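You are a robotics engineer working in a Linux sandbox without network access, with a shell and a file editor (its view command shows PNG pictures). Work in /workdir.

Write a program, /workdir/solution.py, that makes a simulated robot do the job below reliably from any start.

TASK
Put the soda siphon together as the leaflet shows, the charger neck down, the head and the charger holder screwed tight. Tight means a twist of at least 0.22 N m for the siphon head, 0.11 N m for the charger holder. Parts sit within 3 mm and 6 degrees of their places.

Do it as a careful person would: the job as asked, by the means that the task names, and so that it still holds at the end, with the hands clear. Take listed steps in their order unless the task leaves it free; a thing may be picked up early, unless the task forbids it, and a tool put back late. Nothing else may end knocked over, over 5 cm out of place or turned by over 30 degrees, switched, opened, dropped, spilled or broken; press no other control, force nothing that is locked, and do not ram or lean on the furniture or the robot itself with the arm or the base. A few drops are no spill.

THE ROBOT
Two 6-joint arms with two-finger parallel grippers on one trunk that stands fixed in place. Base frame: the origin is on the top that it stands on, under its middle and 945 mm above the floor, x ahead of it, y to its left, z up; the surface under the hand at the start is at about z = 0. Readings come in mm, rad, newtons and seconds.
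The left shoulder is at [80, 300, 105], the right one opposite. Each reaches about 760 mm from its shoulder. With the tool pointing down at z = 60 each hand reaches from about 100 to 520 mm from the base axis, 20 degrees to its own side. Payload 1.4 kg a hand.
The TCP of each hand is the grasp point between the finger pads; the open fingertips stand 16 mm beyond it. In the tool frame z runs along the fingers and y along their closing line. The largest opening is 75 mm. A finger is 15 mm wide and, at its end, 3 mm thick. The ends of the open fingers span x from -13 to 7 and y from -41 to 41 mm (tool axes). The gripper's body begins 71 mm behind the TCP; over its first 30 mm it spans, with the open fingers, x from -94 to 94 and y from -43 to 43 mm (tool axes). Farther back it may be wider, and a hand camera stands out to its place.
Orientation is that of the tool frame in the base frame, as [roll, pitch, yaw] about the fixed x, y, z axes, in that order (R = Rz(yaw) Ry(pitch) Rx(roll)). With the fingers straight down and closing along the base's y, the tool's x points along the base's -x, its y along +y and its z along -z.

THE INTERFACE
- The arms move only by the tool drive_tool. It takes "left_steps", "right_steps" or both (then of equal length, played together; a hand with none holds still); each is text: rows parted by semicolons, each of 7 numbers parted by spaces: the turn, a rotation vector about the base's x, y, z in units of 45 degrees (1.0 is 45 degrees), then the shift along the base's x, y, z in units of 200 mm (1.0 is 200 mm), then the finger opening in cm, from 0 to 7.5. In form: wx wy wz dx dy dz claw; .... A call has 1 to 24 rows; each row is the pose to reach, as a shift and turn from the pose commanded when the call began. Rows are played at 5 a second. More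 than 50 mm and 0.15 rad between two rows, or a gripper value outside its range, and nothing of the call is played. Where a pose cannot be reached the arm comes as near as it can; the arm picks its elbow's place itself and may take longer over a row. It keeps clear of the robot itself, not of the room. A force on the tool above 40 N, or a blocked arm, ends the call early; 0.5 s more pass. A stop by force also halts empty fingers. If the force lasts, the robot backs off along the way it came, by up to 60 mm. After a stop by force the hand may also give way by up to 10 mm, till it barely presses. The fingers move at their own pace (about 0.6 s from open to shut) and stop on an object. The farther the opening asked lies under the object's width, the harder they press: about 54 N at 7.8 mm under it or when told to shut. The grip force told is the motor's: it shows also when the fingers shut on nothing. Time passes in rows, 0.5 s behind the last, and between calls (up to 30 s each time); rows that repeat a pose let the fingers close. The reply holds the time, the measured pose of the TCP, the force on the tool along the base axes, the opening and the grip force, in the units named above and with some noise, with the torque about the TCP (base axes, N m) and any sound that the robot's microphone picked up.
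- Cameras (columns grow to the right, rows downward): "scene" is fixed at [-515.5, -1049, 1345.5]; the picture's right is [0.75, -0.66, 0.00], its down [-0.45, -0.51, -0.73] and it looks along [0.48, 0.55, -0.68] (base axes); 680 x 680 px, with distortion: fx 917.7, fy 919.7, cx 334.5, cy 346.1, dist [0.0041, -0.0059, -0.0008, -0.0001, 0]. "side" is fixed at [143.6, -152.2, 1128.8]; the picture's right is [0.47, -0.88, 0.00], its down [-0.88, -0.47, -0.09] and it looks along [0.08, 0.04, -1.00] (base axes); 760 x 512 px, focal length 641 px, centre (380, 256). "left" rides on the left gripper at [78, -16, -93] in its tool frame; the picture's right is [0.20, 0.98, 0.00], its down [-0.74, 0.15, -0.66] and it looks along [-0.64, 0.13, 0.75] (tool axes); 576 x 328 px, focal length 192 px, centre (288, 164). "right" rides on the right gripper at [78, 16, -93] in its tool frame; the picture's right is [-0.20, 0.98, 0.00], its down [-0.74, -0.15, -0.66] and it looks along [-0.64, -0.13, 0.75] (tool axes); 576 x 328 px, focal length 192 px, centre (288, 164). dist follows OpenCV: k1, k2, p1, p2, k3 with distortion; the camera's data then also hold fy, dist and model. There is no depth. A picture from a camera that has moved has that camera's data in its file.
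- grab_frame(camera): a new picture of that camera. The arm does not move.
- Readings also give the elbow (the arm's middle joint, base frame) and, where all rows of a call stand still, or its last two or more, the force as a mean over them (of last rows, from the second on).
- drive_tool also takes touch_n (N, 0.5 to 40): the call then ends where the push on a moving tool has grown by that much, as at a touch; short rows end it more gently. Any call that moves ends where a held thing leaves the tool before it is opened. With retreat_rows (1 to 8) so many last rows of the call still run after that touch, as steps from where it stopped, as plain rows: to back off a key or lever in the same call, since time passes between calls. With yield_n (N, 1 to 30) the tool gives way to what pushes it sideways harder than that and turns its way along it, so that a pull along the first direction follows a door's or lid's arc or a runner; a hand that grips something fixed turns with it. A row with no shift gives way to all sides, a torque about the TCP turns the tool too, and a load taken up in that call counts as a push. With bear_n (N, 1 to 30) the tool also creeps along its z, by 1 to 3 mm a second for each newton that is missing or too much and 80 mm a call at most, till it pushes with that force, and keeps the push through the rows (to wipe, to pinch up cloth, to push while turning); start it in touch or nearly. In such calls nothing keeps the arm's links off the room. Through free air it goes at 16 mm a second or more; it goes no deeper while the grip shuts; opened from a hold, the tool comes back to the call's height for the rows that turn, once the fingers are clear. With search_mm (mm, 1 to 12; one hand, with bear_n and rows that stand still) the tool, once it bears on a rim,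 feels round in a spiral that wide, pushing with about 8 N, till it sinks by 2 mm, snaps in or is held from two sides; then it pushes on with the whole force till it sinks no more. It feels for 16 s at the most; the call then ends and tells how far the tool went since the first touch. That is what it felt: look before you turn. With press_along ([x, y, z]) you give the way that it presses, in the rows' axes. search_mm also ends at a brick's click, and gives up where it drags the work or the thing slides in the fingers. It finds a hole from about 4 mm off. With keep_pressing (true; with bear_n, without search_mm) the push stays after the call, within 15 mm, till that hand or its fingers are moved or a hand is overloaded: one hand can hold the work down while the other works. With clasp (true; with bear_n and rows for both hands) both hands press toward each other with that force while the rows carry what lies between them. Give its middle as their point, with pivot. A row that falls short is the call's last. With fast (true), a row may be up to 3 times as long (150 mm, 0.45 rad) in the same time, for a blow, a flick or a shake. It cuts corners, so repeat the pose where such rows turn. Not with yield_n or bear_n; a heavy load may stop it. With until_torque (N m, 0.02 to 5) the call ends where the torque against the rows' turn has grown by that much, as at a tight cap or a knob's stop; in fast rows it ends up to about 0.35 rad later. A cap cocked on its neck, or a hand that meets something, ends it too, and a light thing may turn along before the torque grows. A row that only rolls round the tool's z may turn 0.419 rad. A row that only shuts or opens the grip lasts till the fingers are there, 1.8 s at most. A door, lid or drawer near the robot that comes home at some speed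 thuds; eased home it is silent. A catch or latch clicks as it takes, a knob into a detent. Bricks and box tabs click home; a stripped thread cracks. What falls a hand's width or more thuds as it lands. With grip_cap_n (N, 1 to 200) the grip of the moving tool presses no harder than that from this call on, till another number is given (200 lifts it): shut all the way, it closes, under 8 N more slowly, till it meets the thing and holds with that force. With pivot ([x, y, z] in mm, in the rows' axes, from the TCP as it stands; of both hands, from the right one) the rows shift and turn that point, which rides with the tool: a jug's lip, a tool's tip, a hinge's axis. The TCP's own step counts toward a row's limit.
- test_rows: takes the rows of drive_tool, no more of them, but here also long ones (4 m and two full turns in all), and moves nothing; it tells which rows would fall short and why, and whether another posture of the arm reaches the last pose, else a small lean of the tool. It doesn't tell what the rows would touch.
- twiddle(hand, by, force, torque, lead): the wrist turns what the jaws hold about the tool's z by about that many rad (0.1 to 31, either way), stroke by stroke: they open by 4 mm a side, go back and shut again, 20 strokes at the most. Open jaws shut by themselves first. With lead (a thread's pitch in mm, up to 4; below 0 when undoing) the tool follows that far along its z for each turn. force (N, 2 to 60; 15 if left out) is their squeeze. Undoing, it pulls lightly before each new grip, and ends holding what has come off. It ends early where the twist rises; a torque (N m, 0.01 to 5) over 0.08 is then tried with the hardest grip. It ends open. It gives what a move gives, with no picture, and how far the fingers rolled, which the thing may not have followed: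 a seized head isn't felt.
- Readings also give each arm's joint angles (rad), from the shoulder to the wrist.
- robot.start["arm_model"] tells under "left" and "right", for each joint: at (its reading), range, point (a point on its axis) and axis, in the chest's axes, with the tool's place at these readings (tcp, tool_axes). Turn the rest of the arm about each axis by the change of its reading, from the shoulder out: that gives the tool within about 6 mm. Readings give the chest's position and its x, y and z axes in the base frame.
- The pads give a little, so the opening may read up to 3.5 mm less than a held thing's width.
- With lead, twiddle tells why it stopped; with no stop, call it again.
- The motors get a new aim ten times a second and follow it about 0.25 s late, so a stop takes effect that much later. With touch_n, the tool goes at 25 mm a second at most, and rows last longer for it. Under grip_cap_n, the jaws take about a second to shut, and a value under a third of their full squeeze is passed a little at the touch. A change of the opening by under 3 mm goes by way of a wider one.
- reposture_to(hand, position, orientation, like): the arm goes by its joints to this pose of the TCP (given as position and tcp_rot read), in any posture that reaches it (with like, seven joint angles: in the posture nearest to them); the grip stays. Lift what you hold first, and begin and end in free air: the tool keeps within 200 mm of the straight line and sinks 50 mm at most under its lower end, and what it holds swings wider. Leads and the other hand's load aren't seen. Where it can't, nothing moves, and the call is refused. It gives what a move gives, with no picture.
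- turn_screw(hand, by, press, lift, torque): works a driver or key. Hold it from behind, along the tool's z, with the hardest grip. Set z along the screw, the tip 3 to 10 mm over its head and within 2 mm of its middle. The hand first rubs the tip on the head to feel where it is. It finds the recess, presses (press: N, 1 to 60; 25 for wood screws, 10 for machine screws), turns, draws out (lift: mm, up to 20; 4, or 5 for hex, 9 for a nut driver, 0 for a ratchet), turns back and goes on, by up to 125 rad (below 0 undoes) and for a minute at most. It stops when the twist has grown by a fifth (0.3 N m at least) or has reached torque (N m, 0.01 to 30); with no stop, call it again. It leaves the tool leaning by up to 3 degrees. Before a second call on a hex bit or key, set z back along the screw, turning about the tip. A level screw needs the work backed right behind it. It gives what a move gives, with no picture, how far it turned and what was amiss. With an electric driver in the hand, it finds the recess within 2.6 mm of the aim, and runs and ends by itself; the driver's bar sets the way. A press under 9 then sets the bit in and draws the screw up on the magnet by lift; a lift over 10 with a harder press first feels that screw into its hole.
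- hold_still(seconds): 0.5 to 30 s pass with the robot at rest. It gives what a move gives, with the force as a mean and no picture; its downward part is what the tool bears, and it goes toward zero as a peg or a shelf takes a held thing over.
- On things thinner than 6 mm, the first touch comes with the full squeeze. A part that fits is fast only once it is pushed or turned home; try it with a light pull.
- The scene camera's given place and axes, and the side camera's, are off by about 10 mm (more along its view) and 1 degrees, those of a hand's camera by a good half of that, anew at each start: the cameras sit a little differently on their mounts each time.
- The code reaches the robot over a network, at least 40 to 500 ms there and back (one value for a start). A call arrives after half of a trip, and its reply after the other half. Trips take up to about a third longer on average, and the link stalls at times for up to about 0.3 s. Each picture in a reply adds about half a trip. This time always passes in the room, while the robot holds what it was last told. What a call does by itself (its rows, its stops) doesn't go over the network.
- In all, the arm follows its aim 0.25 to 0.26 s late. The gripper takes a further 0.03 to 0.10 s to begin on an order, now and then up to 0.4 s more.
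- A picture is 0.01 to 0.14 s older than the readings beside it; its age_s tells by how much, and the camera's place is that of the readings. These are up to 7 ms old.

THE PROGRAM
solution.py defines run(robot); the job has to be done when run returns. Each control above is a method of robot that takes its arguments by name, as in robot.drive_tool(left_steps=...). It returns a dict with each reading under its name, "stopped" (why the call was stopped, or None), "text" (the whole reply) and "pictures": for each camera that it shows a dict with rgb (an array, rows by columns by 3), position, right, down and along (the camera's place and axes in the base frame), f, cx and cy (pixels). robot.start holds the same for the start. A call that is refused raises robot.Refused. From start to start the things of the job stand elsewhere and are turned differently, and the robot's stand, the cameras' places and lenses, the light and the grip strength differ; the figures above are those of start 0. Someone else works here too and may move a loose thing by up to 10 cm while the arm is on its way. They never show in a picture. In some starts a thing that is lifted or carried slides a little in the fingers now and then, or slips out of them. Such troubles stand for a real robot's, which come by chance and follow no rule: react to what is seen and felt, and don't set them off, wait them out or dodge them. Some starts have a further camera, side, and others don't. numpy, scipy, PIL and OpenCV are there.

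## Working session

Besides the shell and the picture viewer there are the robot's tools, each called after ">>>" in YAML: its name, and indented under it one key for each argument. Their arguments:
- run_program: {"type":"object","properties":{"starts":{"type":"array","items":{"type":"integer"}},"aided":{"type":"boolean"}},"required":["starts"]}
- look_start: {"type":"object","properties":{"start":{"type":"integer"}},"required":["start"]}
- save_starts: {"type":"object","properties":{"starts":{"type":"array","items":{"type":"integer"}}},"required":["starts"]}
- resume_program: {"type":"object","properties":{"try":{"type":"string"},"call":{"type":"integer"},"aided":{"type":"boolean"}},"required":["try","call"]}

Start 0 reads:
time_s: 0.0
left_position: [396.8, 296.3, 110.4]
left_tcp_rot: [-3.136, -0.014, -3.14]
left_force: [0.1, -0.3, 0.1]
left_ft_torque: [-0.03, 0.02, 0.02]
left_gripper_width: 74.9
left_gripper_force: 0.1
left_joint angles: [0.007, 0.436, 0.0, 1.351, 1.367, 1.566, 0.009]
left_elbow: [190.9, 299.4, 344.1]
right_position: [388.4, -220.6, 122.4]
right_tcp_rot: [3.14, -0.017, -3.141]
right_force: [0.3, -1.0, -0.7]
right_ft_torque: [-0.01, 0.0, -0.03]
right_gripper_width: 74.9
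right_gripper_force: 0.0
right_joint angles: [0.208, 0.443, 0.0, 1.295, 1.419, 1.566, 0.208]
right_elbow: [188.3, -272.7, 343.4]
chest position: [-0.0, -0.0, 105.1]
chest axes: [[1.0, 0.0, 0.0], [0.0, 1.0, 0.0], [0.0, 0.0, 1.0]]
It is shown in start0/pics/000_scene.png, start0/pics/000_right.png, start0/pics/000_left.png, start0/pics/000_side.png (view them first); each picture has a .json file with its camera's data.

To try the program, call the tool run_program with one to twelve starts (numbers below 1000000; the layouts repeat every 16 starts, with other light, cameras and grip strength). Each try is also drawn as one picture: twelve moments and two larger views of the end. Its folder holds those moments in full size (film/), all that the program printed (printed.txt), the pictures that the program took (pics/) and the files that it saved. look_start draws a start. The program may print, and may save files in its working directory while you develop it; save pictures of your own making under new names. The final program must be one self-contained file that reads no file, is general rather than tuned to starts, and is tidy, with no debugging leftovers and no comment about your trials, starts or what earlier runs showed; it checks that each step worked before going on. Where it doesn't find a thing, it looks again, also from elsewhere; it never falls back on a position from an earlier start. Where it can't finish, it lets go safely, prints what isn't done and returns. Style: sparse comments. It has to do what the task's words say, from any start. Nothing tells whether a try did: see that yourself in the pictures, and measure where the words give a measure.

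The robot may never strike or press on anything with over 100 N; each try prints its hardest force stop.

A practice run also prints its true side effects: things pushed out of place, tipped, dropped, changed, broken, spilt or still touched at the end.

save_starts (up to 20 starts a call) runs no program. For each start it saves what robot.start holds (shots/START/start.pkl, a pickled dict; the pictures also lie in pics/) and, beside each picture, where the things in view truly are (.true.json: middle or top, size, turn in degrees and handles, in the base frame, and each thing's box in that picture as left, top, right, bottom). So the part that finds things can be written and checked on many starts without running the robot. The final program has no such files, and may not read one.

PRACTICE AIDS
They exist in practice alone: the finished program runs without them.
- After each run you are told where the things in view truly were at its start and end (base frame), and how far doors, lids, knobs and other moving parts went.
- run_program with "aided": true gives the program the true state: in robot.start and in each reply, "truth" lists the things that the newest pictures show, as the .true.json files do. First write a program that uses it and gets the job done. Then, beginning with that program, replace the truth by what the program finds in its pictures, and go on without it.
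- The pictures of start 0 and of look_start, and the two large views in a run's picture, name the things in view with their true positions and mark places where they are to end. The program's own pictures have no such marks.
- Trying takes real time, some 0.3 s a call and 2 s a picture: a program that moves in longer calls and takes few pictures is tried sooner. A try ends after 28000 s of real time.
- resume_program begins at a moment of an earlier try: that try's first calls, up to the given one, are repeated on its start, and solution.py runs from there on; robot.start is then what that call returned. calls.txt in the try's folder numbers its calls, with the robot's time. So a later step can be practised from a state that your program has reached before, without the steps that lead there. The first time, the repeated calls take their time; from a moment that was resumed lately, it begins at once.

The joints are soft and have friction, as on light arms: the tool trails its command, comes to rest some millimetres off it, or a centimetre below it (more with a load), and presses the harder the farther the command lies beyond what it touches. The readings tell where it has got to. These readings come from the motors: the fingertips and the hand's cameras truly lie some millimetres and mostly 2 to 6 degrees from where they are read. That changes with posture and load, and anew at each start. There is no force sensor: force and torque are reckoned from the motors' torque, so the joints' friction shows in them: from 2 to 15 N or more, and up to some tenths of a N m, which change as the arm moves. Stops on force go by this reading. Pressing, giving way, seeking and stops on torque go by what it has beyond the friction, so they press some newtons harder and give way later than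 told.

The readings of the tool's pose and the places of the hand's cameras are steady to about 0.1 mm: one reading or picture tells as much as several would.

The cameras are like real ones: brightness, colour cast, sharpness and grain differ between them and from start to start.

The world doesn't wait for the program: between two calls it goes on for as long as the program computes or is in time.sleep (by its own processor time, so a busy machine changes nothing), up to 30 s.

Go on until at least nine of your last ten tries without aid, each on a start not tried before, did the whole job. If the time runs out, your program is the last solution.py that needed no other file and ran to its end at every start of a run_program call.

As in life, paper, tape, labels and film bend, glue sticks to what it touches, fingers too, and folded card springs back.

```bash
cd /workdir; ls -laR . | head -50; cat start0/pics/*.json; nproc; free -g; python3 -V; pip list 2>/dev/null
```

```text
.:
total 16
drwxr-xr-x  4 agent agent 4096 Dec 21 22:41 .
drwxr-xr-x 22 root  root  4096 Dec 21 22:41 ..
drwxr-xr-x  2 agent agent 4096 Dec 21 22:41 pics
drwxr-xr-x  3 agent agent 4096 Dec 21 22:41 start0

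./pics:
total 8
drwxr-xr-x 2 agent agent 4096 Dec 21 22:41 .
drwxr-xr-x 4 agent agent 4096 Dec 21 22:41 ..

./start0:
total 12
drwxr-xr-x 3 agent agent 4096 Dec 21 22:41 .
drwxr-xr-x 4 agent agent 4096 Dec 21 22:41 ..
drwxr-xr-x 2 agent agent 4096 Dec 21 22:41 pics

./start0/pics:
total 1540
drwxr-xr-x 2 agent agent   4096 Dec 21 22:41 .
drwxr-xr-x 3 agent agent   4096 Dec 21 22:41 ..
-rw-r--r-- 1 agent agent    194 Jan  1  1970 000_left.json
-rw-r--r-- 1 agent agent 207035 Jan  1  1970 000_left.png
-rw-r--r-- 1 agent agent    197 Jan  1  1970 000_right.json
-rw-r--r-- 1 agent agent 231082 Jan  1  1970 000_right.png
-rw-r--r-- 1 agent agent    277 Jan  1  1970 000_scene.json
-rw-r--r-- 1 agent agent 633644 Jan  1  1970 000_scene.png
-rw-r--r-- 1 agent agent    195 Jan  1  1970 000_side.json
-rw-r--r-- 1 agent agent 473627 Jan  1  1970 000_side.png
{"position": [320.6, 280.3, 204.4], "right": [-0.205, 0.9788, -0.0031], "down": [0.7465, 0.1584, 0.6463], "along": [0.633, 0.1301, -0.7632], "f": 192.4, "cx": 288.0, "cy": 164.0, "age_s": 0.079}{"position": [311.8, -204.9, 216.8], "right": [0.2011, 0.9796, -0.0018], "down": [0.7497, -0.1527, 0.644], "along": [0.6305, -0.1308, -0.7651], "f": 192.4, "cx": 288.0, "cy": 164.0, "age_s": 0.069}{"position": [-515.5, -1049.0, 1345.5], "right": [0.7523, -0.6588, 0.0], "down": [-0.4476, -0.5111, -0.7338], "along": [0.4834, 0.552, -0.6794], "f": 917.7, "cx": 334.5, "cy": 346.1, "fy": 919.7, "dist": [0.0041, -0.0059, -0.0008, -0.0001, 0], "model": "radial", "age_s": 0.09}{"position": [143.6, -152.2, 1128.8], "right": [0.4731, -0.881, 0.0], "down": [-0.8774, -0.4711, -0.0902], "along": [0.0795, 0.0427, -0.9959], "f": 641.4, "cx": 380.0, "cy": 256.0, "age_s": 0.08}2
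               total        used        free      shared  buff/cache   available
Mem:               3           0           3           0           0           3
Swap:              0           0           0
Python 3.13.15
```

View /workdir/start0/pics/000_scene.png

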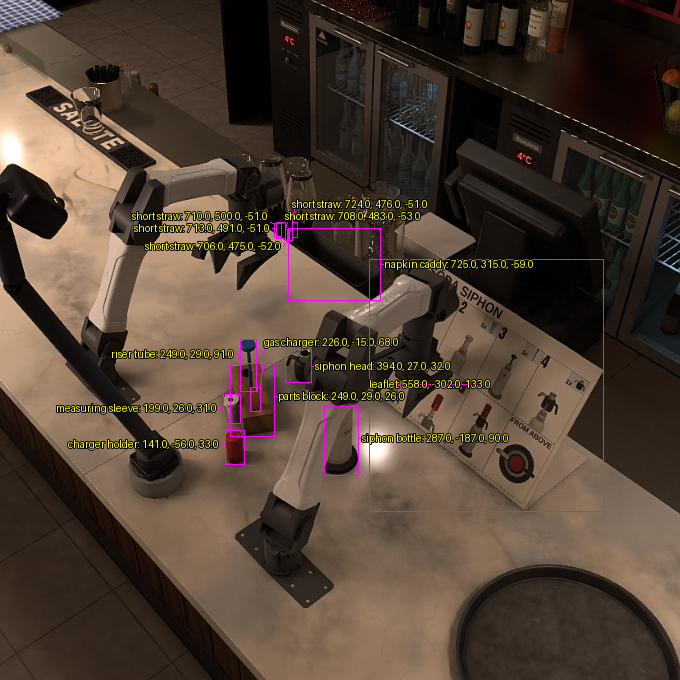

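View /workdir/start0/pics/000_right.png

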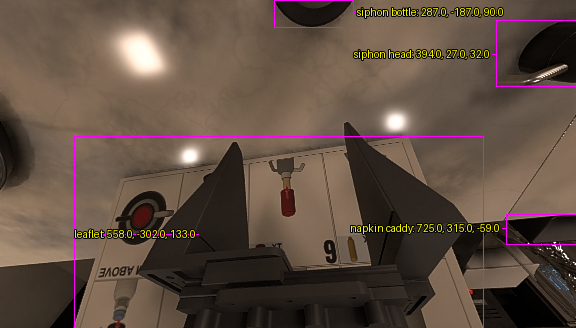

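View /workdir/start0/pics/000_left.png

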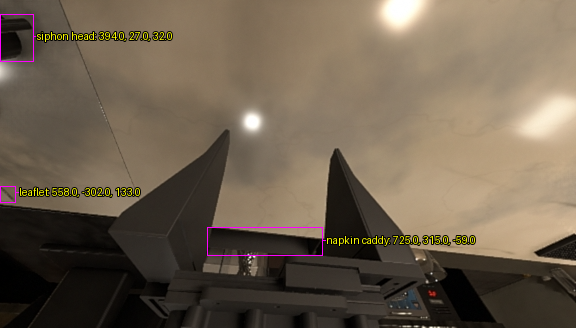

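View /workdir/start0/pics/000_side.png

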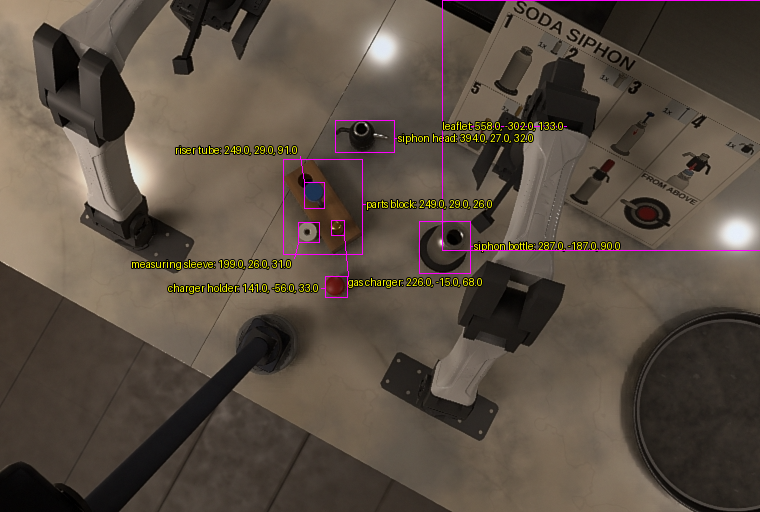

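>>> save_starts:
  starts: [0,1,2,3,4,5,6,7,8,9,10,11,12,13,14,15]

```text
shots/0: start.pkl, pics/000_scene.true.json, pics/000_right.true.json, pics/000_left.true.json, pics/000_side.true.json
shots/1: start.pkl, pics/000_scene.true.json, pics/000_right.true.json, pics/000_left.true.json, pics/000_side.true.json
shots/2: start.pkl, pics/000_scene.true.json, pics/000_right.true.json, pics/000_left.true.json, pics/000_side.true.json
shots/3: start.pkl, pics/000_scene.true.json, pics/000_right.true.json, pics/000_left.true.json, pics/000_side.true.json
shots/4: start.pkl, pics/000_scene.true.json, pics/000_right.true.json, pics/000_left.true.json, pics/000_side.true.json
shots/5: start.pkl, pics/000_scene.true.json, pics/000_right.true.json, pics/000_left.true.json, pics/000_side.true.json
shots/6: start.pkl, pics/000_scene.true.json, pics/000_right.true.json, pics/000_left.true.json, pics/000_side.true.json
shots/7: start.pkl, pics/000_scene.true.json, pics/000_right.true.json, pics/000_left.true.json, pics/000_side.true.json
shots/8: start.pkl, pics/000_scene.true.json, pics/000_right.true.json, pics/000_left.true.json, pics/000_side.true.json
shots/9: start.pkl, pics/000_scene.true.json, pics/000_right.true.json, pics/000_left.true.json, pics/000_side.true.json
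shots/10: start.pkl, pics/000_scene.true.json, pics/000_right.true.json, pics/000_left.true.json, pics/000_side.true.json
shots/11: start.pkl, pics/000_scene.true.json, pics/000_right.true.json, pics/000_left.true.json, pics/000_side.true.json
shots/12: start.pkl, pics/000_scene.true.json, pics/000_right.true.json, pics/000_left.true.json, pics/000_side.true.json
shots/13: start.pkl, pics/000_scene.true.json, pics/000_right.true.json, pics/000_left.true.json, pics/000_side.true.json
shots/14: start.pkl, pics/000_scene.true.json, pics/000_right.true.json, pics/000_left.true.json, pics/000_side.true.json
shots/15: start.pkl, pics/000_scene.true.json, pics/000_right.true.json, pics/000_left.true.json, pics/000_side.true.json
```

```bash
cd /workdir; ls -R shots/0; cat shots/0/pics/000_scene.true.json; echo; cat shots/0/pics/000_side.true.json; python3 -c "
import pickle
s=pickle.load(open('shots/0/start.pkl','rb'))
for k,v in s.items():
    if k=='pictures':
        for c,p in v.items(): print(c,{a:(b if a!='rgb' else b.shape) for a,b in p.items()})
    else: print(k,repr(v))
"; python3 -c "
import numpy, scipy, cv2, PIL; print(numpy.__version__, scipy.__version__, cv2.__version__, PIL.__version__)
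import pkgutil; print([m.name for m in pkgutil.iter_modules() if not m.name.startswith('_')][-300:])"; which gcc g++ cc
```

```text
shots/0:
pics
start.pkl

shots/0/pics:
000_left.json
000_left.png
000_left.true.json
000_right.json
000_right.png
000_right.true.json
000_scene.json
000_scene.png
000_scene.true.json
000_side.json
000_side.png
000_side.true.json
{"time_s": 0.0, "things": [{"name": "siphon bottle", "centre": [287.0, -187.0, 90.0], "size": [84.0, 84.0, 180.0], "yaw": 32.0, "tilt": 0, "foot_top_z": [0.0, 180.0], "box": [324, 406, 358, 475]}, {"name": "measuring sleeve", "centre": [199.0, 26.0, 31.0], "size": [32.0, 32.0, 59.0], "yaw": -115.0, "tilt": 4, "foot_top_z": [0.0, 61.0], "box": [223, 394, 240, 423]}, {"name": "riser tube", "centre": [249.0, 29.0, 91.0], "size": [29.0, 29.0, 170.0], "yaw": -118.0, "tilt": 0, "foot_top_z": [6.0, 176.0], "box": [240, 339, 256, 391]}, {"name": "gas charger", "centre": [226.0, -15.0, 68.0], "size": [18.0, 18.0, 64.0], "yaw": -118.0, "tilt": 0, "foot_top_z": [36.0, 101.0], "box": [250, 387, 260, 411]}, {"name": "siphon head", "centre": [394.0, 27.0, 32.0], "size": [106.0, 47.0, 64.0], "yaw": 107.0, "tilt": 0, "foot_top_z": [0.0, 64.0], "box": [285, 349, 311, 382]}, {"name": "charger holder", "centre": [141.0, -56.0, 33.0], "size": [34.0, 34.0, 65.0], "yaw": 86.0, "tilt": 0, "foot_top_z": [0.0, 65.0], "box": [225, 430, 244, 464]}, {"name": "leaflet", "centre": [558.0, -302.0, 133.0], "size": [420.0, 193.0, 265.0], "yaw": -91.0, "tilt": 0, "foot_top_z": [0.0, 265.0], "box": [369, 259, 603, 511]}, {"name": "parts block", "centre": [249.0, 29.0, 26.0], "size": [150.0, 60.0, 52.0], "yaw": -118.0, "tilt": 0, "foot_top_z": [0.0, 52.0], "box": [230, 363, 274, 436]}, {"name": "napkin caddy", "centre": [725.0, 315.0, -59.0], "size":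 [260.0, 85.0, 108.0], "yaw": -90.0, "tilt": 0, "foot_top_z": [-113.0, -5.0], "box": [288, 228, 380, 300]}, {"name": "short straw", "centre": [706.0, 475.0, -52.0], "size": [7.0, 7.0, 118.0], "yaw": -75.0, "tilt": 19, "foot_top_z": [-109.0, 5.0], "box": [287, 230, 292, 240]}, {"name": "short straw", "centre": [708.0, 483.0, -53.0], "size": [7.0, 7.0, 118.0], "yaw": -73.0, "tilt": 21, "foot_top_z": [-110.0, 4.0], "box": [285, 229, 289, 240]}, {"name": "short straw", "centre": [713.0, 491.0, -51.0], "size": [7.0, 7.0, 118.0], "yaw": -62.0, "tilt": 16, "foot_top_z": [-109.0, 7.0], "box": [276, 222, 285, 238]}, {"name": "short straw", "centre": [724.0, 476.0, -51.0], "size": [7.0, 7.0, 118.0], "yaw": -82.0, "tilt": 13, "foot_top_z": [-109.0, 8.0], "box": [292, 222, 297, 237]}, {"name": "short straw", "centre": [710.0, 500.0, -51.0], "size": [7.0, 7.0, 118.0], "yaw": -52.0, "tilt": 16, "foot_top_z": [-109.0, 7.0], "box": [274, 223, 281, 236]}]}
{"time_s": 0.0, "things": [{"name": "siphon bottle", "centre": [287.0, -187.0, 90.0], "size": [84.0, 84.0, 180.0], "yaw": 32.0, "tilt": 0, "foot_top_z": [0.0, 180.0], "box": [419, 221, 470, 273]}, {"name": "measuring sleeve", "centre": [199.0, 26.0, 31.0], "size": [32.0, 32.0, 59.0], "yaw": -115.0, "tilt": 4, "foot_top_z": [0.0, 61.0], "box": [298, 222, 319, 242]}, {"name": "riser tube", "centre": [249.0, 29.0, 91.0], "size": [29.0, 29.0, 170.0], "yaw": -118.0, "tilt": 0, "foot_top_z": [6.0, 176.0], "box": [304, 182, 324, 208]}, {"name": "gas charger", "centre": [226.0, -15.0, 68.0], "size": [18.0, 18.0, 64.0], "yaw": -118.0, "tilt": 0, "foot_top_z": [36.0, 101.0], "box": [331, 220, 344, 235]}, {"name": "siphon head", "centre": [394.0, 27.0, 32.0], "size": [106.0, 47.0, 64.0], "yaw": 107.0, "tilt": 0, "foot_top_z": [0.0, 64.0], "box":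 [335, 120, 394, 152]}, {"name": "charger holder", "centre": [141.0, -56.0, 33.0], "size": [34.0, 34.0, 65.0], "yaw": 86.0, "tilt": 0, "foot_top_z": [0.0, 65.0], "box": [325, 276, 347, 297]}, {"name": "leaflet", "centre": [558.0, -302.0, 133.0], "size": [420.0, 193.0, 265.0], "yaw": -91.0, "tilt": 0, "foot_top_z": [0.0, 265.0], "box": [442, 0, 760, 250]}, {"name": "parts block", "centre": [249.0, 29.0, 26.0], "size": [150.0, 60.0, 52.0], "yaw": -118.0, "tilt": 0, "foot_top_z": [0.0, 52.0], "box": [283, 159, 362, 254]}, {"name": "napkin caddy", "centre": [725.0, 315.0, -59.0], "size": [260.0, 85.0, 108.0], "yaw": -90.0, "tilt": 0, "foot_top_z": [-113.0, -5.0]}, {"name": "short straw", "centre": [706.0, 475.0, -52.0], "size": [7.0, 7.0, 118.0], "yaw": -75.0, "tilt": 19, "foot_top_z": [-109.0, 5.0]}, {"name": "short straw", "centre": [708.0, 483.0, -53.0], "size": [7.0, 7.0, 118.0], "yaw": -73.0, "tilt": 21, "foot_top_z": [-110.0, 4.0]}, {"name": "short straw", "centre": [713.0, 491.0, -51.0], "size": [7.0, 7.0, 118.0], "yaw": -62.0, "tilt": 16, "foot_top_z": [-109.0, 7.0]}, {"name": "short straw", "centre": [724.0, 476.0, -51.0], "size": [7.0, 7.0, 118.0], "yaw": -82.0, "tilt": 13, "foot_top_z": [-109.0, 8.0]}, {"name": "short straw", "centre": [710.0, 500.0, -51.0], "size": [7.0, 7.0, 118.0], "yaw": -52.0, "tilt": 16, "foot_top_z": [-109.0, 7.0]}]}stopped None
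text 'time_s: 0.0\nleft_position: [396.8, 296.3, 110.4]\nleft_tcp_rot: [-3.136, -0.014, -3.14]\nleft_force: [0.1, -0.3, 0.1]\nleft_ft_torque: [-0.03, 0.02, 0.02]\nleft_gripper_width: 74.9\nleft_gripper_force: 0.1\nleft_joint angles: [0.007, 0.436, 0.0, 1.351, 1.367, 1.566, 0.009]\nleft_elbow: [190.9, 299.4, 344.1]\nright_position: [388.4, -220.6, 122.4]\nright_tcp_rot: [3.14, -0.017, -3.141]\nright_force: [0.3, -1.0, -0.7]\nright_ft_torque: [-0.01, 0.0, -0.03]\nright_gripper_width: 74.9\nright_gripper_force: 0.0\nright_joint angles: [0.208, 0.443, 0.0, 1.295, 1.419, 1.566, 0.208]\nright_elbow: [188.3, -272.7, 343.4]\nchest position: [-0.0, -0.0, 105.1]\nchest axes: [[1.0, 0.0, 0.0], [0.0, 1.0, 0.0], [0.0, 0.0, 1.0]]'
time_s 0.0
left_position [396.8, 296.3, 110.4]
left_tcp_rot [-3.136, -0.014, -3.14]
left_force [0.1, -0.3, 0.1]
left_ft_torque [-0.03, 0.02, 0.02]
left_gripper_width 74.9
left_gripper_force 0.1
left_joint angles [0.007, 0.436, 0.0, 1.351, 1.367, 1.566, 0.009]
left_elbow [190.9, 299.4, 344.1]
right_position [388.4, -220.6, 122.4]
right_tcp_rot [3.14, -0.017, -3.141]
right_force [0.3, -1.0, -0.7]
right_ft_torque [-0.01, 0.0, -0.03]
right_gripper_width 74.9
right_gripper_force 0.0
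right_joint angles [0.208, 0.443, 0.0, 1.295, 1.419, 1.566, 0.208]
right_elbow [188.3, -272.7, 343.4]
chest position [-0.0, -0.0, 105.1]
chest axes [[1.0, 0.0, 0.0], [0.0, 1.0, 0.0], [0.0, 0.0, 1.0]]
scene {'position': array([ -515.5, -1049. ,  1345.5]), 'right': array([ 0.7523, -0.6588,  0.    ]), 'down': array([-0.4476, -0.5111, -0.7338]), 'along': array([ 0.4834,  0.552 , -0.6794]), 'f': 917.7, 'cx': 334.5, 'cy': 346.1, 'fy': 919.7, 'dist': array([ 0.0041, -0.0059, -0.0008, -0.0001,  0.    ]), 'model': 'radial', 'age_s': 0.09, 'rgb': (680, 680, 3)}
right {'position': array([ 311.8, -204.9,  216.8]), 'right': array([ 0.2011,  0.9796, -0.0018]), 'down': array([ 0.7497, -0.1527,  0.644 ]), 'along': array([ 0.6305, -0.1308, -0.7651]), 'f': 192.4, 'cx': 288.0, 'cy': 164.0, 'age_s': 0.069, 'rgb': (328, 576, 3)}
left {'position': array([320.6, 280.3, 204.4]), 'right': array([-0.205 ,  0.9788, -0.0031]), 'down': array([0.7465, 0.1584, 0.6463]), 'along': array([ 0.633 ,  0.1301, -0.7632]), 'f': 192.4, 'cx': 288.0, 'cy': 164.0, 'age_s': 0.079, 'rgb': (328, 576, 3)}
side {'position': array([ 143.6, -152.2, 1128.8]), 'right': array([ 0.4731, -0.881 ,  0.    ]), 'down': array([-0.8774, -0.4711, -0.0902]), 'along': array([ 0.0795,  0.0427, -0.9959]), 'f': 641.4, 'cx': 380.0, 'cy': 256.0, 'age_s': 0.08, 'rgb': (512, 760, 3)}
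arm_model {'left': {'at': [0.00698, 0.43616, 0.0, 1.35141, 1.36712, 1.56486, 0.00785], 'range': [[-2.58309, 3.01942], [-1.53589, 2.05949], [0.0, 0.0], [0.03491, 3.05433], [-1.53589, 1.53589], [0.03491, 3.10669], [-2.05949, 2.05949]], 'point': [[60.0, 300.0, -40.9], [80.0, 299.8, 0.0], [80.0, 299.8, 0.0], [191.5, 299.1, 239.3], [443.7, 297.3, 245.2], [482.2, 297.1, 170.7], [442.3, 297.1, 135.9]], 'axis': [[0.0, 0.0, -1.0], [0.0069, 1.0, 0.0], [0.0, 0.0, 0.0], [0.0069, 1.0, 0.0], [0.0069, 1.0, 0.0], [0.9999, -0.0069, -0.0131], [0.0131, 0.0059, 0.9999]], 'slides': [False, False, False, False, False, False, False], 'tcp': [396.6, 296.3, 5.5], 'tool_axes': [[-0.9999, -0.0009, 0.0131], [-0.001, 1.0, -0.0059], [-0.0131, -0.0059, -0.9999]]}, 'right': {'at': [0.20822, 0.44331, 0.0, 1.29486, 1.41983, 1.56573, 0.20735], 'range': [[-2.58309, 3.01942], [-1.53589, 2.05949], [0.0, 0.0], [0.03491, 3.05433], [-1.53589, 1.53589], [0.03491, 3.10669], [-2.05949, 2.05949]], 'point': [[60.0, -300.0, -40.9], [79.6, -295.8, 0.0], [79.6, -295.8, 0.0], [190.3, -272.4, 238.5], [436.5, -220.4, 256.9], [473.9, -212.5, 182.2], [434.7, -220.6, 147.6]], 'axis': [[0.0, 0.0, 1.0], [-0.2068, 0.9784, 0.0], [0.0, 0.0, 0.0], [-0.2068, 0.9784, 0.0], [-0.2068, 0.9784, 0.0], [-0.9783, -0.2068, 0.0164], [-0.0171, 0.0015, -0.9999]], 'slides': [False, False, False, False, False, False, False], 'tcp': [388.5, -220.5, 17.4], 'tool_axes': [[-0.9999, -0.0009, 0.0171], [-0.0008, 1.0, 0.0015], [-0.0171, 0.0015, -0.9999]]}}
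2.3.5 1.16.1 4.12.0 12.3.0
['cv2', 'robot_link', 'abc', 'antigravity', 'argparse', 'ast', 'asyncio', 'base64', 'bdb', 'bisect', 'bz2', 'cProfile', 'calendar', 'cmd', 'code', 'codecs', 'codeop', 'collections', 'colorsys', 'compileall', 'concurrent', 'configparser', 'contextlib', 'contextvars', 'copy', 'copyreg', 'csv', 'ctypes', 'curses', 'dataclasses', 'datetime', 'dbm', 'decimal', 'difflib', 'dis', 'doctest', 'email', 'encodings', 'ensurepip', 'enum', 'filecmp', 'fileinput', 'fnmatch', 'fractions', 'ftplib', 'functools', 'genericpath', 'getopt', 'getpass', 'gettext', 'glob', 'graphlib', 'gzip', 'hashlib', 'heapq', 'hmac', 'html', 'http', 'idlelib', 'imaplib', 'importlib', 'inspect', 'io', 'ipaddress', 'json', 'keyword', 'linecache', 'locale', 'logging', 'lzma', 'mailbox', 'mimetypes', 'modulefinder', 'multiprocessing', 'netrc', 'ntpath', 'nturl2path', 'numbers', 'opcode', 'operator', 'optparse', 'os', 'pathlib', 'pdb', 'pickle', 'pickletools', 'pkgutil', 'platform', 'plistlib', 'poplib', 'posixpath', 'pprint', 'profile', 'pstats', 'pty', 'py_compile', 'pyclbr', 'pydoc', 'pydoc_data', 'queue', 'quopri', 'random', 're', 'reprlib', 'rlcompleter', 'runpy', 'sched', 'secrets', 'selectors', 'shelve', 'shlex', 'shutil', 'signal', 'site', 'smtplib', 'socket', 'socketserver', 'sqlite3', 'sre_compile', 'sre_constants', 'sre_parse', 'ssl', 'stat', 'statistics', 'string', 'stringprep', 'struct', 'subprocess', 'symtable', 'sysconfig', 'tabnanny', 'tarfile', 'tempfile', 'test', 'textwrap', 'this', 'threading', 'timeit', 'tkinter', 'token', 'tokenize', 'tomllib', 'trace', 'traceback', 'tracemalloc', 'tty', 'turtle', 'turtledemo', 'types', 'typing', 'unittest', 'urllib', 'uuid', 'venv', 'warnings', 'wave', 'weakref', 'webbrowser', 'wsgiref', 'xml', 'xmlrpc', 'zipapp', 'zipfile', 'zipimport',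 'zoneinfo', 'array', 'binascii', 'cmath', 'fcntl', 'grp', 'math', 'mmap', 'pyexpat', 'readline', 'resource', 'select', 'syslog', 'termios', 'unicodedata', 'xxlimited', 'xxlimited_35', 'xxsubtype', 'zlib', 'OpenGL', 'PIL', 'absl', 'etils', 'fsspec', 'glfw', 'importlib_resources', 'mujoco', 'numpy', 'scipy', 'typing_extensions', 'zipp']which: no gcc in (/usr/local/sbin:/usr/local/bin:/usr/sbin:/usr/bin:/sbin:/bin)
which: no g++ in (/usr/local/sbin:/usr/local/bin:/usr/sbin:/usr/bin:/sbin:/bin)
which: no cc in (/usr/local/sbin:/usr/local/bin:/usr/sbin:/usr/bin:/sbin:/bin)
```

```bash
cd /workdir; mkdir -p v; cat > show.py <<'E'
import pickle,json,numpy as np
for s in range(16):
    d=pickle.load(open(f'shots/{s}/start.pkl','rb'))
    T={}
    for c in d['pictures']:
        for t in json.load(open(f'shots/{s}/pics/000_{c}.true.json'))['things']:
            if t['name'] not in ('short straw',): T[t['name']]=t
    print('START',s,list(d['pictures']),d['left_position'],d['right_position'],d['chest position'])
    for c in ('scene','side'):
        if c in d['pictures']:
            p=d['pictures'][c]; print('  ',c,p['position'],p['along'],p['f'],p['rgb'].shape)
    for n,t in T.items(): print('    ',n,t['centre'],t['size'],t['yaw'],t['tilt'],t['foot_top_z'])
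E
python3 show.py
```

```text
START 0 ['scene', 'right', 'left', 'side'] [396.8, 296.3, 110.4] [388.4, -220.6, 122.4] [-0.0, -0.0, 105.1]
   scene [ -515.5 -1049.   1345.5] [ 0.4834  0.552  -0.6794] 917.7 (680, 680, 3)
   side [ 143.6 -152.2 1128.8] [ 0.0795  0.0427 -0.9959] 641.4 (512, 760, 3)
     siphon bottle [287.0, -187.0, 90.0] [84.0, 84.0, 180.0] 32.0 0 [0.0, 180.0]
     measuring sleeve [199.0, 26.0, 31.0] [32.0, 32.0, 59.0] -115.0 4 [0.0, 61.0]
     riser tube [249.0, 29.0, 91.0] [29.0, 29.0, 170.0] -118.0 0 [6.0, 176.0]
     gas charger [226.0, -15.0, 68.0] [18.0, 18.0, 64.0] -118.0 0 [36.0, 101.0]
     siphon head [394.0, 27.0, 32.0] [106.0, 47.0, 64.0] 107.0 0 [0.0, 64.0]
     charger holder [141.0, -56.0, 33.0] [34.0, 34.0, 65.0] 86.0 0 [0.0, 65.0]
     leaflet [558.0, -302.0, 133.0] [420.0, 193.0, 265.0] -91.0 0 [0.0, 265.0]
     parts block [249.0, 29.0, 26.0] [150.0, 60.0, 52.0] -118.0 0 [0.0, 52.0]
     napkin caddy [725.0, 315.0, -59.0] [260.0, 85.0, 108.0] -90.0 0 [-113.0, -5.0]
START 1 ['scene', 'right', 'left', 'side'] [397.5, 297.7, 136.2] [304.6, -296.8, 134.0] [0.0, -0.2, 105.0]
   scene [-274.1  424.5  924.3] [ 0.3968 -0.4832 -0.7804] 908.4 (680, 680, 3)
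   side [ 135.7   37.9 1128.7] [-0.038  -0.0556 -0.9977] 469.5 (512, 760, 3)
     siphon bottle [6.0, 130.0, 90.0] [84.0, 84.0, 180.0] -87.0 0 [0.0, 180.0]
     measuring sleeve [309.0, -39.0, 30.0] [32.0, 32.0, 59.0] -86.0 0 [0.0, 59.0]
     riser tube [203.0, 228.0, 91.0] [29.0, 29.0, 170.0] -63.0 0 [6.0, 176.0]
     gas charger [226.0, 184.0, 68.0] [18.0, 18.0, 64.0] -63.0 0 [36.0, 101.0]
     siphon head [133.0, 32.0, 32.0] [106.0, 47.0, 64.0] 121.0 0 [0.0, 64.0]
     charger holder [271.0, -132.0, 33.0] [34.0, 34.0, 65.0] 146.0 0 [0.0, 65.0]
     leaflet [444.0, -222.0, 133.0] [420.0, 193.0, 265.0] -89.0 0 [0.0, 265.0]
     parts block [203.0, 228.0, 26.0] [150.0, 60.0, 52.0] -63.0 0 [0.0, 52.0]
     napkin caddy [625.0, 415.0, -59.0] [260.0, 85.0, 108.0] -90.0 0 [-113.0, -5.0]
     round tray [170.0, -650.0, 12.0] [350.0, 350.0, 24.0] -90.0 0 [0.0, 24.0]
     glass jar [763.0, 393.0, 10.0] [120.0, 120.0, 245.0] -70.0 0 [-113.0, 132.0]
START 2 ['scene', 'right', 'left', 'side'] [397.1, 296.4, 117.1] [396.9, -296.7, 122.1] [0.0, 0.2, 104.9]
   scene [ 843.4 -656.3 1190.5] [-0.4249  0.4267 -0.7984] 829.2 (680, 680, 3)
   side [ -26.8 -109.2 1131.4] [ 0.2382 -0.0156 -0.9711] 703.4 (512, 760, 3)
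     siphon bottle [238.0, -36.0, 90.0] [84.0, 84.0, 180.0] -53.0 0 [0.0, 180.0]
     measuring sleeve [291.0, 232.0, 30.0] [32.0, 32.0, 59.0] 17.0 0 [0.0, 59.0]
     riser tube [209.0, 149.0, 91.0] [29.0, 29.0, 170.0] -77.0 0 [6.0, 176.0]
     gas charger [221.0, 101.0, 68.0] [18.0, 18.0, 64.0] -77.0 0 [36.0, 101.0]
     siphon head [376.0, -100.0, 32.0] [106.0, 47.0, 64.0] 8.0 0 [0.0, 64.0]
     charger holder [299.0, -319.0, 33.0] [34.0, 34.0, 65.0] 35.0 0 [0.0, 65.0]
     leaflet [550.0, -340.0, 133.0] [420.0, 193.0, 265.0] -89.0 0 [0.0, 265.0]
     parts block [209.0, 149.0, 26.0] [150.0, 60.0, 52.0] -77.0 0 [0.0, 52.0]
     napkin caddy [725.0, 315.0, -59.0] [260.0, 85.0, 108.0] -90.0 0 [-113.0, -5.0]
START 3 ['scene', 'right', 'left', 'side'] [397.7, 296.8, 120.7] [304.3, -297.3, 125.6] [-0.1, 0.1, 105.1]
   scene [-641.1  582.9  869.5] [ 0.7121 -0.4708 -0.5208] 917.7 (680, 680, 3)
   side [ 241.5  142.1 1103.3] [-0.0571 -0.2047 -0.9772] 484.1 (512, 760, 3)
     siphon bottle [293.0, -20.0, 90.0] [84.0, 84.0, 180.0] -53.0 0 [0.0, 180.0]
     measuring sleeve [106.0, -37.0, 30.0] [32.0, 32.0, 59.0] -32.0 0 [0.0, 59.0]
     riser tube [259.0, 168.0, 91.0] [29.0, 29.0, 170.0] -70.0 0 [6.0, 176.0]
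     gas charger [276.0, 121.0, 68.0] [18.0, 18.0, 64.0] -70.0 0 [36.0, 101.0]
     siphon head [256.0, -189.0, 32.0] [106.0, 47.0, 64.0] 67.0 0 [0.0, 64.0]
     charger holder [256.0, -316.0, 33.0] [34.0, 34.0, 65.0] 59.0 0 [0.0, 65.0]
     leaflet [479.0, -330.0, 133.0] [420.0, 193.0, 265.0] -84.0 0 [0.0, 265.0]
     parts block [259.0, 168.0, 26.0] [150.0, 60.0, 52.0] -70.0 0 [0.0, 52.0]
     napkin caddy [675.0, 315.0, -59.0] [260.0, 85.0, 108.0] -90.0 0 [-113.0, -5.0]
     glass jar [813.0, 293.0, 10.0] [120.0, 120.0, 245.0] -70.0 0 [-113.0, 132.0]
START 4 ['scene', 'right', 'left', 'side'] [396.9, 297.0, 117.5] [398.2, -296.8, 122.0] [-0.1, -0.1, 105.0]
   scene [ -49.1 -436.7  923.5] [ 0.4237  0.4985 -0.7563] 727.8 (680, 680, 3)
   side [ 247.    59.5 1081. ] [ 0.0699 -0.0165 -0.9974] 514.1 (512, 760, 3)
     siphon bottle [244.0, -1.0, 90.0] [84.0, 84.0, 180.0] -156.0 0 [0.0, 180.0]
     measuring sleeve [313.0, 121.0, 30.0] [32.0, 32.0, 59.0] 167.0 0 [0.0, 59.0]
     riser tube [422.0, 216.0, 91.0] [29.0, 29.0, 170.0] -90.0 2 [5.0, 177.0]
     gas charger [424.0, 168.0, 68.0] [18.0, 18.0, 64.0] -86.0 0 [36.0, 101.0]
     siphon head [361.0, -64.0, 32.0] [106.0, 47.0, 64.0] -113.0 0 [0.0, 64.0]
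     charger holder [270.0, -137.0, 33.0] [34.0, 34.0, 65.0] 24.0 0 [0.0, 65.0]
     parts block [420.0, 218.0, 26.0] [150.0, 60.0, 52.0] -86.0 0 [0.0, 52.0]
     leaflet [530.0, -171.0, 133.0] [420.0, 193.0, 265.0] -88.0 0 [0.0, 265.0]
     round tray [270.0, -650.0, 12.0] [350.0, 350.0, 24.0] -90.0 0 [0.0, 24.0]
     napkin caddy [725.0, 415.0, -59.0] [260.0, 85.0, 108.0] -90.0 0 [-113.0, -5.0]
START 5 ['scene', 'right', 'left', 'side'] [396.4, 296.5, 121.5] [305.2, -297.2, 121.4] [0.0, -0.1, 105.1]
   scene [792.9 -44.3 846. ] [-0.6993 -0.0452 -0.7134] 581.8 (680, 680, 3)
   side [ -68.1 -339.2 1088.4] [ 0.2839  0.2038 -0.9369] 507.8 (512, 760, 3)
     siphon bottle [164.0, -60.0, 90.0] [84.0, 84.0, 180.0] 83.0 0 [0.0, 180.0]
     measuring sleeve [92.0, 107.0, 30.0] [32.0, 32.0, 59.0] 114.0 0 [0.0, 59.0]
     riser tube [327.0, 188.0, 91.0] [29.0, 29.0, 170.0] -59.0 0 [6.0, 176.0]
     gas charger [353.0, 146.0, 68.0] [18.0, 18.0, 64.0] -59.0 0 [36.0, 101.0]
     siphon head [65.0, -164.0, 32.0] [106.0, 47.0, 64.0] 27.0 0 [0.0, 64.0]
     charger holder [215.0, -265.0, 33.0] [34.0, 34.0, 65.0] 168.0 0 [0.0, 65.0]
     leaflet [446.0, -255.0, 133.0] [420.0, 193.0, 265.0] -77.0 0 [0.0, 265.0]
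     parts block [327.0, 188.0, 26.0] [150.0, 60.0, 52.0] -59.0 0 [0.0, 52.0]
     napkin caddy [675.0, 315.0, -59.0] [260.0, 85.0, 108.0] -90.0 0 [-113.0, -5.0]
     straw caddy [690.0, 530.0, -70.0] [140.0, 85.0, 85.0] -90.0 0 [-113.0, -28.0]
     glass jar [813.0, 293.0, 10.0] [120.0, 120.0, 245.0] -70.0 0 [-113.0, 132.0]
START 6 ['scene', 'right', 'left', 'side'] [397.8, 296.3, 118.2] [305.3, -297.3, 125.9] [-0.0, 0.1, 105.1]
   scene [-438.   785.8  959. ] [ 0.501  -0.6421 -0.5803] 917.7 (680, 680, 3)
   side [ -724.9 -1952.9   860.6] [ 0.4404  0.8458 -0.3013] 703.4 (512, 760, 3)
     siphon bottle [302.0, -42.0, 90.0] [84.0, 84.0, 180.0] -67.0 0 [0.0, 180.0]
     measuring sleeve [180.0, -35.0, 30.0] [32.0, 32.0, 59.0] 97.0 0 [0.0, 59.0]
     riser tube [171.0, 149.0, 91.0] [29.0, 29.0, 170.0] -80.0 0 [6.0, 176.0]
     gas charger [179.0, 100.0, 68.0] [18.0, 18.0, 64.0] -80.0 0 [36.0, 101.0]
     siphon head [127.0, -171.0, 32.0] [106.0, 47.0, 64.0] -93.0 0 [0.0, 64.0]
     charger holder [266.0, -225.0, 33.0] [34.0, 34.0, 65.0] 151.0 0 [0.0, 65.0]
     leaflet [479.0, -286.0, 133.0] [420.0, 193.0, 265.0] -87.0 0 [0.0, 265.0]
     parts block [171.0, 149.0, 26.0] [150.0, 60.0, 52.0] -80.0 0 [0.0, 52.0]
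     napkin caddy [675.0, 365.0, -59.0] [260.0, 85.0, 108.0] -90.0 0 [-113.0, -5.0]
     round tray [220.0, -700.0, 12.0] [350.0, 350.0, 24.0] -90.0 0 [0.0, 24.0]
     glass jar [813.0, 343.0, 10.0] [120.0, 120.0, 245.0] -70.0 0 [-113.0, 132.0]
START 7 ['scene', 'right', 'left', 'side'] [396.6, 296.6, 117.1] [396.8, -297.2, 121.9] [0.1, 0.1, 104.9]
   scene [691.3 365.1 860.6] [-0.4682 -0.4559 -0.757 ] 801.5 (680, 680, 3)
   side [-1632.8  1690.   1040.4] [ 0.7279 -0.6177 -0.2977] 703.4 (512, 760, 3)
     siphon bottle [359.0, -106.0, 90.0] [84.0, 84.0, 180.0] 162.0 0 [0.0, 180.0]
     measuring sleeve [308.0, 19.0, 30.0] [32.0, 32.0, 59.0] 73.0 0 [0.0, 59.0]
     riser tube [399.0, 188.0, 91.0] [29.0, 29.0, 170.0] -66.0 0 [6.0, 176.0]
     gas charger [419.0, 142.0, 68.0] [18.0, 18.0, 64.0] -66.0 0 [36.0, 101.0]
     siphon head [378.0, -259.0, 32.0] [106.0, 47.0, 64.0] 95.0 0 [0.0, 64.0]
     charger holder [309.0, -218.0, 33.0] [34.0, 34.0, 65.0] 124.0 0 [0.0, 65.0]
     parts block [399.0, 188.0, 26.0] [150.0, 60.0, 52.0] -66.0 0 [0.0, 52.0]
     leaflet [553.0, -214.0, 133.0] [420.0, 193.0, 265.0] -88.0 0 [0.0, 265.0]
     napkin caddy [725.0, 365.0, -59.0] [260.0, 85.0, 108.0] -90.0 0 [-113.0, -5.0]
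     round tray [270.0, -700.0, 12.0] [350.0, 350.0, 24.0] -90.0 0 [0.0, 24.0]
START 8 ['scene', 'right', 'left', 'side'] [304.1, 296.7, 131.0] [396.1, -296.3, 126.0] [-0.2, -0.1, 105.0]
   scene [ -691.8 -1150.3  1070.1] [ 0.5942  0.6222 -0.5097] 917.7 (680, 680, 3)
   side [ 377.7   -8.8 1136.8] [-0.2077  0.0287 -0.9778] 689.9 (512, 760, 3)
     siphon bottle [284.0, -38.0, 90.0] [84.0, 84.0, 180.0] -19.0 0 [0.0, 180.0]
     measuring sleeve [236.0, 350.0, 30.0] [32.0, 32.0, 59.0] 17.0 0 [0.0, 59.0]
     riser tube [223.0, 223.0, 91.0] [29.0, 29.0, 170.0] -63.0 3 [5.0, 177.0]
     gas charger [255.0, 181.0, 68.0] [18.0, 18.0, 64.0] -52.0 0 [36.0, 101.0]
     siphon head [255.0, -250.0, 32.0] [106.0, 47.0, 64.0] -77.0 0 [0.0, 64.0]
     charger holder [349.0, -160.0, 33.0] [34.0, 34.0, 65.0] 104.0 0 [0.0, 65.0]
     leaflet [543.0, -256.0, 133.0] [420.0, 193.0, 265.0] -89.0 0 [0.0, 265.0]
     parts block [224.0, 220.0, 26.0] [150.0, 60.0, 52.0] -52.0 0 [0.0, 52.0]
     round tray [270.0, -700.0, 12.0] [350.0, 350.0, 24.0] -90.0 0 [0.0, 24.0]
START 9 ['scene', 'right', 'left', 'side'] [396.5, 296.4, 117.3] [396.7, -296.7, 122.2] [-0.2, -0.1, 105.0]
   scene [451.4 424.  953.3] [-0.2437 -0.4615 -0.853 ] 917.7 (680, 680, 3)
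   side [ -66.1 -229.9 1082.4] [ 0.3178  0.1595 -0.9346] 616.5 (512, 760, 3)
     siphon bottle [317.0, 21.0, 90.0] [84.0, 84.0, 180.0] 40.0 0 [0.0, 180.0]
     measuring sleeve [143.0, 109.0, 30.0] [32.0, 32.0, 59.0] -176.0 0 [0.0, 59.0]
     riser tube [339.0, 183.0, 91.0] [29.0, 29.0, 170.0] -119.0 0 [6.0, 176.0]
     gas charger [314.0, 140.0, 68.0] [18.0, 18.0, 64.0] -119.0 0 [36.0, 101.0]
     siphon head [132.0, -58.0, 32.0] [106.0, 47.0, 64.0] 104.0 0 [0.0, 64.0]
     charger holder [349.0, -144.0, 33.0] [34.0, 34.0, 65.0] 3.0 0 [0.0, 65.0]
     parts block [339.0, 183.0, 26.0] [150.0, 60.0, 52.0] -119.0 0 [0.0, 52.0]
     leaflet [541.0, -218.0, 133.0] [420.0, 193.0, 265.0] -89.0 0 [0.0, 265.0]
     round tray [270.0, -650.0, 12.0] [350.0, 350.0, 24.0] -90.0 0 [0.0, 24.0]
     napkin caddy [725.0, 415.0, -59.0] [260.0, 85.0, 108.0] -90.0 0 [-113.0, -5.0]
START 10 ['scene', 'right', 'left', 'side'] [392.9, 296.8, 122.7] [302.0, -299.5, 127.4] [0.1, -0.0, 105.0]
   scene [-105.3  419.1  911.8] [ 0.2553 -0.4892 -0.834 ] 917.7 (680, 680, 3)
   side [ 239.8  -56.2 1065.8] [-0.0836  0.1363 -0.9871] 591.1 (512, 760, 3)
     siphon bottle [261.0, 61.0, 90.0] [84.0, 84.0, 180.0] -7.0 0 [0.0, 180.0]
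     measuring sleeve [235.0, 206.0, 30.0] [32.0, 32.0, 59.0] -28.0 0 [0.0, 59.0]
     riser tube [140.0, 171.0, 91.0] [29.0, 29.0, 170.0] -105.0 0 [6.0, 176.0]
     gas charger [127.0, 123.0, 68.0] [18.0, 18.0, 64.0] -105.0 0 [36.0, 101.0]
     siphon head [190.0, -81.0, 32.0] [106.0, 47.0, 64.0] -73.0 0 [0.0, 64.0]
     charger holder [171.0, -256.0, 33.0] [34.0, 34.0, 65.0] -90.0 0 [0.0, 65.0]
     leaflet [440.0, -178.0, 133.0] [420.0, 193.0, 265.0] -93.0 0 [0.0, 265.0]
     parts block [140.0, 171.0, 26.0] [150.0, 60.0, 52.0] -105.0 0 [0.0, 52.0]
     napkin caddy [625.0, 365.0, -59.0] [260.0, 85.0, 108.0] -90.0 0 [-113.0, -5.0]
     glass jar [763.0, 343.0, 10.0] [120.0, 120.0, 245.0] -70.0 0 [-113.0, 132.0]
START 11 ['scene', 'right', 'left', 'side'] [306.1, 297.1, 129.1] [397.3, -297.0, 119.9] [-0.1, -0.1, 104.8]
   scene [-231.8 -570.4  671.4] [ 0.5506  0.6399 -0.5361] 713.5 (680, 680, 3)
   side [ 262.9  150.8 1117.8] [-0.0214 -0.1692 -0.9854] 421.0 (512, 760, 3)
     siphon bottle [279.0, 202.0, 90.0] [84.0, 84.0, 180.0] 16.0 0 [0.0, 180.0]
     measuring sleeve [336.0, 440.0, 30.0] [32.0, 32.0, 59.0] 167.0 0 [0.0, 59.0]
     riser tube [442.0, 248.0, 91.0] [29.0, 29.0, 170.0] -69.0 0 [6.0, 176.0]
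     gas charger [460.0, 201.0, 68.0] [18.0, 18.0, 64.0] -69.0 0 [36.0, 101.0]
     siphon head [164.0, -176.0, 32.0] [106.0, 47.0, 64.0] 47.0 0 [0.0, 64.0]
     charger holder [280.0, 112.0, 33.0] [34.0, 34.0, 65.0] 158.0 0 [0.0, 65.0]
     parts block [443.0, 248.0, 26.0] [150.0, 60.0, 52.0] -69.0 0 [0.0, 52.0]
     leaflet [553.0, -101.0, 133.0] [420.0, 193.0, 265.0] -89.0 0 [0.0, 265.0]
     round tray [270.0, -550.0, 12.0] [350.0, 350.0, 24.0] -90.0 0 [0.0, 24.0]
START 12 ['scene', 'right', 'left', 'side'] [396.5, 299.3, 116.1] [396.9, -296.2, 122.0] [0.0, -0.1, 105.0]
   scene [ 527.3 -477.2  842.2] [-0.3811  0.5877 -0.7137] 752.9 (680, 680, 3)
   side [  -9.8 -205.5 1052.4] [ 0.2844  0.2782 -0.9175] 506.3 (512, 760, 3)
     siphon bottle [329.0, 188.0, 90.0] [84.0, 84.0, 180.0] 175.0 0 [0.0, 180.0]
     measuring sleeve [197.0, 359.0, 30.0] [32.0, 32.0, 59.0] -82.0 0 [0.0, 59.0]
     riser tube [355.0, 365.0, 91.0] [29.0, 29.0, 170.0] -93.0 0 [6.0, 176.0]
     gas charger [353.0, 315.0, 68.0] [18.0, 18.0, 64.0] -93.0 0 [36.0, 101.0]
     siphon head [148.0, -113.0, 32.0] [106.0, 47.0, 64.0] 35.0 0 [0.0, 64.0]
     charger holder [199.0, 103.0, 33.0] [34.0, 34.0, 65.0] -47.0 0 [0.0, 65.0]
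     parts block [355.0, 365.0, 26.0] [150.0, 60.0, 52.0] -93.0 0 [0.0, 52.0]
     leaflet [531.0, -137.0, 133.0] [420.0, 193.0, 265.0] -94.0 0 [0.0, 265.0]
     round tray [270.0, -550.0, 12.0] [350.0, 350.0, 24.0] -90.0 0 [0.0, 24.0]
     napkin caddy [725.0, 515.0, -59.0] [260.0, 85.0, 108.0] -90.0 0 [-113.0, -5.0]
START 13 ['scene', 'right', 'left', 'side'] [398.1, 296.9, 120.6] [304.1, -296.6, 138.4] [0.1, 0.2, 105.2]
   scene [ 546.5 -355.8  934.7] [-0.3377  0.4007 -0.8517] 600.2 (680, 680, 3)
   side [-798.   785.4 1289.3] [ 0.6151 -0.4122 -0.6721] 703.4 (512, 760, 3)
     siphon bottle [139.0, 177.0, 90.0] [84.0, 84.0, 180.0] -149.0 0 [0.0, 180.0]
     measuring sleeve [279.0, 100.0, 30.0] [32.0, 32.0, 59.0] 178.0 0 [0.0, 59.0]
     riser tube [316.0, 295.0, 91.0] [29.0, 29.0, 170.0] -86.0 2 [5.0, 177.0]
     gas charger [318.0, 243.0, 68.0] [18.0, 18.0, 64.0] -85.0 0 [36.0, 101.0]
     siphon head [234.0, -90.0, 32.0] [106.0, 47.0, 64.0] -166.0 0 [0.0, 64.0]
     charger holder [194.0, 47.0, 33.0] [34.0, 34.0, 65.0] 46.0 0 [0.0, 65.0]
     parts block [314.0, 293.0, 26.0] [150.0, 60.0, 52.0] -85.0 0 [0.0, 52.0]
     leaflet [460.0, -186.0, 133.0] [420.0, 193.0, 265.0] -82.0 0 [0.0, 265.0]
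     napkin caddy [675.0, 415.0, -59.0] [260.0, 85.0, 108.0] -90.0 0 [-113.0, -5.0]
     round tray [220.0, -650.0, 12.0] [350.0, 350.0, 24.0] -90.0 0 [0.0, 24.0]
     glass jar [813.0, 393.0, 10.0] [120.0, 120.0, 245.0] -70.0 0 [-113.0, 132.0]
START 14 ['scene', 'right', 'left', 'side'] [398.0, 297.0, 117.3] [397.7, -296.5, 122.0] [-0.1, 0.2, 105.1]
   scene [-449.4 -631.2  929.9] [ 0.6347  0.5148 -0.5763] 917.7 (680, 680, 3)
   side [ 351.3  -53.  1053.5] [-0.1459  0.1621 -0.9759] 439.2 (512, 760, 3)
     siphon bottle [433.0, 202.0, 90.0] [84.0, 84.0, 180.0] -71.0 0 [0.0, 180.0]
     measuring sleeve [228.0, 205.0, 30.0] [32.0, 32.0, 59.0] -43.0 0 [0.0, 59.0]
     riser tube [289.0, 384.0, 91.0] [29.0, 29.0, 170.0] -80.0 0 [6.0, 176.0]
     gas charger [298.0, 335.0, 68.0] [18.0, 18.0, 64.0] -80.0 0 [36.0, 101.0]
     siphon head [219.0, -81.0, 32.0] [106.0, 47.0, 64.0] -22.0 0 [0.0, 64.0]
     charger holder [330.0, 206.0, 33.0] [34.0, 34.0, 65.0] 120.0 0 [0.0, 65.0]
     parts block [289.0, 384.0, 26.0] [150.0, 60.0, 52.0] -80.0 0 [0.0, 52.0]
     leaflet [515.0, -86.0, 133.0] [420.0, 193.0, 265.0] -91.0 0 [0.0, 265.0]
     round tray [270.0, -550.0, 12.0] [350.0, 350.0, 24.0] -90.0 0 [0.0, 24.0]
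     napkin caddy [725.0, 515.0, -59.0] [260.0, 85.0, 108.0] -90.0 0 [-113.0, -5.0]
START 15 ['scene', 'right', 'left', 'side'] [396.6, 297.4, 117.1] [396.7, -296.6, 122.0] [0.2, 0.0, 105.1]
   scene [-166.7  424.1  883.8] [ 0.3593 -0.5388 -0.762 ] 887.2 (680, 680, 3)
   side [ 231.5   11.8 1137.3] [-0.0539 -0.1246 -0.9907] 433.4 (512, 760, 3)
     siphon bottle [222.0, 10.0, 90.0] [84.0, 84.0, 180.0] -1.0 0 [0.0, 180.0]
     measuring sleeve [460.0, 42.0, 30.0] [32.0, 32.0, 59.0] -35.0 0 [0.0, 59.0]
     riser tube [246.0, 167.0, 91.0] [29.0, 29.0, 170.0] -88.0 0 [6.0, 176.0]
     gas charger [248.0, 117.0, 68.0] [18.0, 18.0, 64.0] -88.0 0 [36.0, 101.0]
     siphon head [183.0, -190.0, 32.0] [106.0, 47.0, 64.0] -41.0 0 [0.0, 64.0]
     charger holder [309.0, -3.0, 33.0] [34.0, 34.0, 65.0] 121.0 0 [0.0, 65.0]
     leaflet [517.0, -338.0, 133.0] [420.0, 193.0, 265.0] -89.0 0 [0.0, 265.0]
     parts block [246.0, 167.0, 26.0] [150.0, 60.0, 52.0] -88.0 0 [0.0, 52.0]
     napkin caddy [725.0, 315.0, -59.0] [260.0, 85.0, 108.0] -90.0 0 [-113.0, -5.0]
```

```bash
cd /workdir; mkdir -p v; python3 -c "
import cv2,numpy as np
a=cv2.imread('shots/0/pics/000_side.png')[0:260,430:760]
b=cv2.imread('shots/0/pics/000_scene.png')[250:520,360:620]
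cv2.imwrite('v/a.png',np.hstack([cv2.resize(a,None,fx=3,fy=3,interpolation=cv2.INTER_CUBIC),cv2.resize(b,(780,780),interpolation=cv2.INTER_CUBIC)]))
for k in range(4):
    ims=[cv2.imread(f'shots/{s}/pics/000_scene.png') for s in range(4*k,4*k+4)]
    ims=[cv2.resize(i,(int(i.shape[1]*680/i.shape[0]),680)) for i in ims]
    W=max(i.shape[1] for i in ims)
    ims=[cv2.copyMakeBorder(i,0,0,0,W-i.shape[1],0) for i in ims]
    cv2.imwrite(f'v/sc{k}.png',np.vstack([np.hstack(ims[:2]),np.hstack(ims[2:])]))
"
```

```text
(no output)
```

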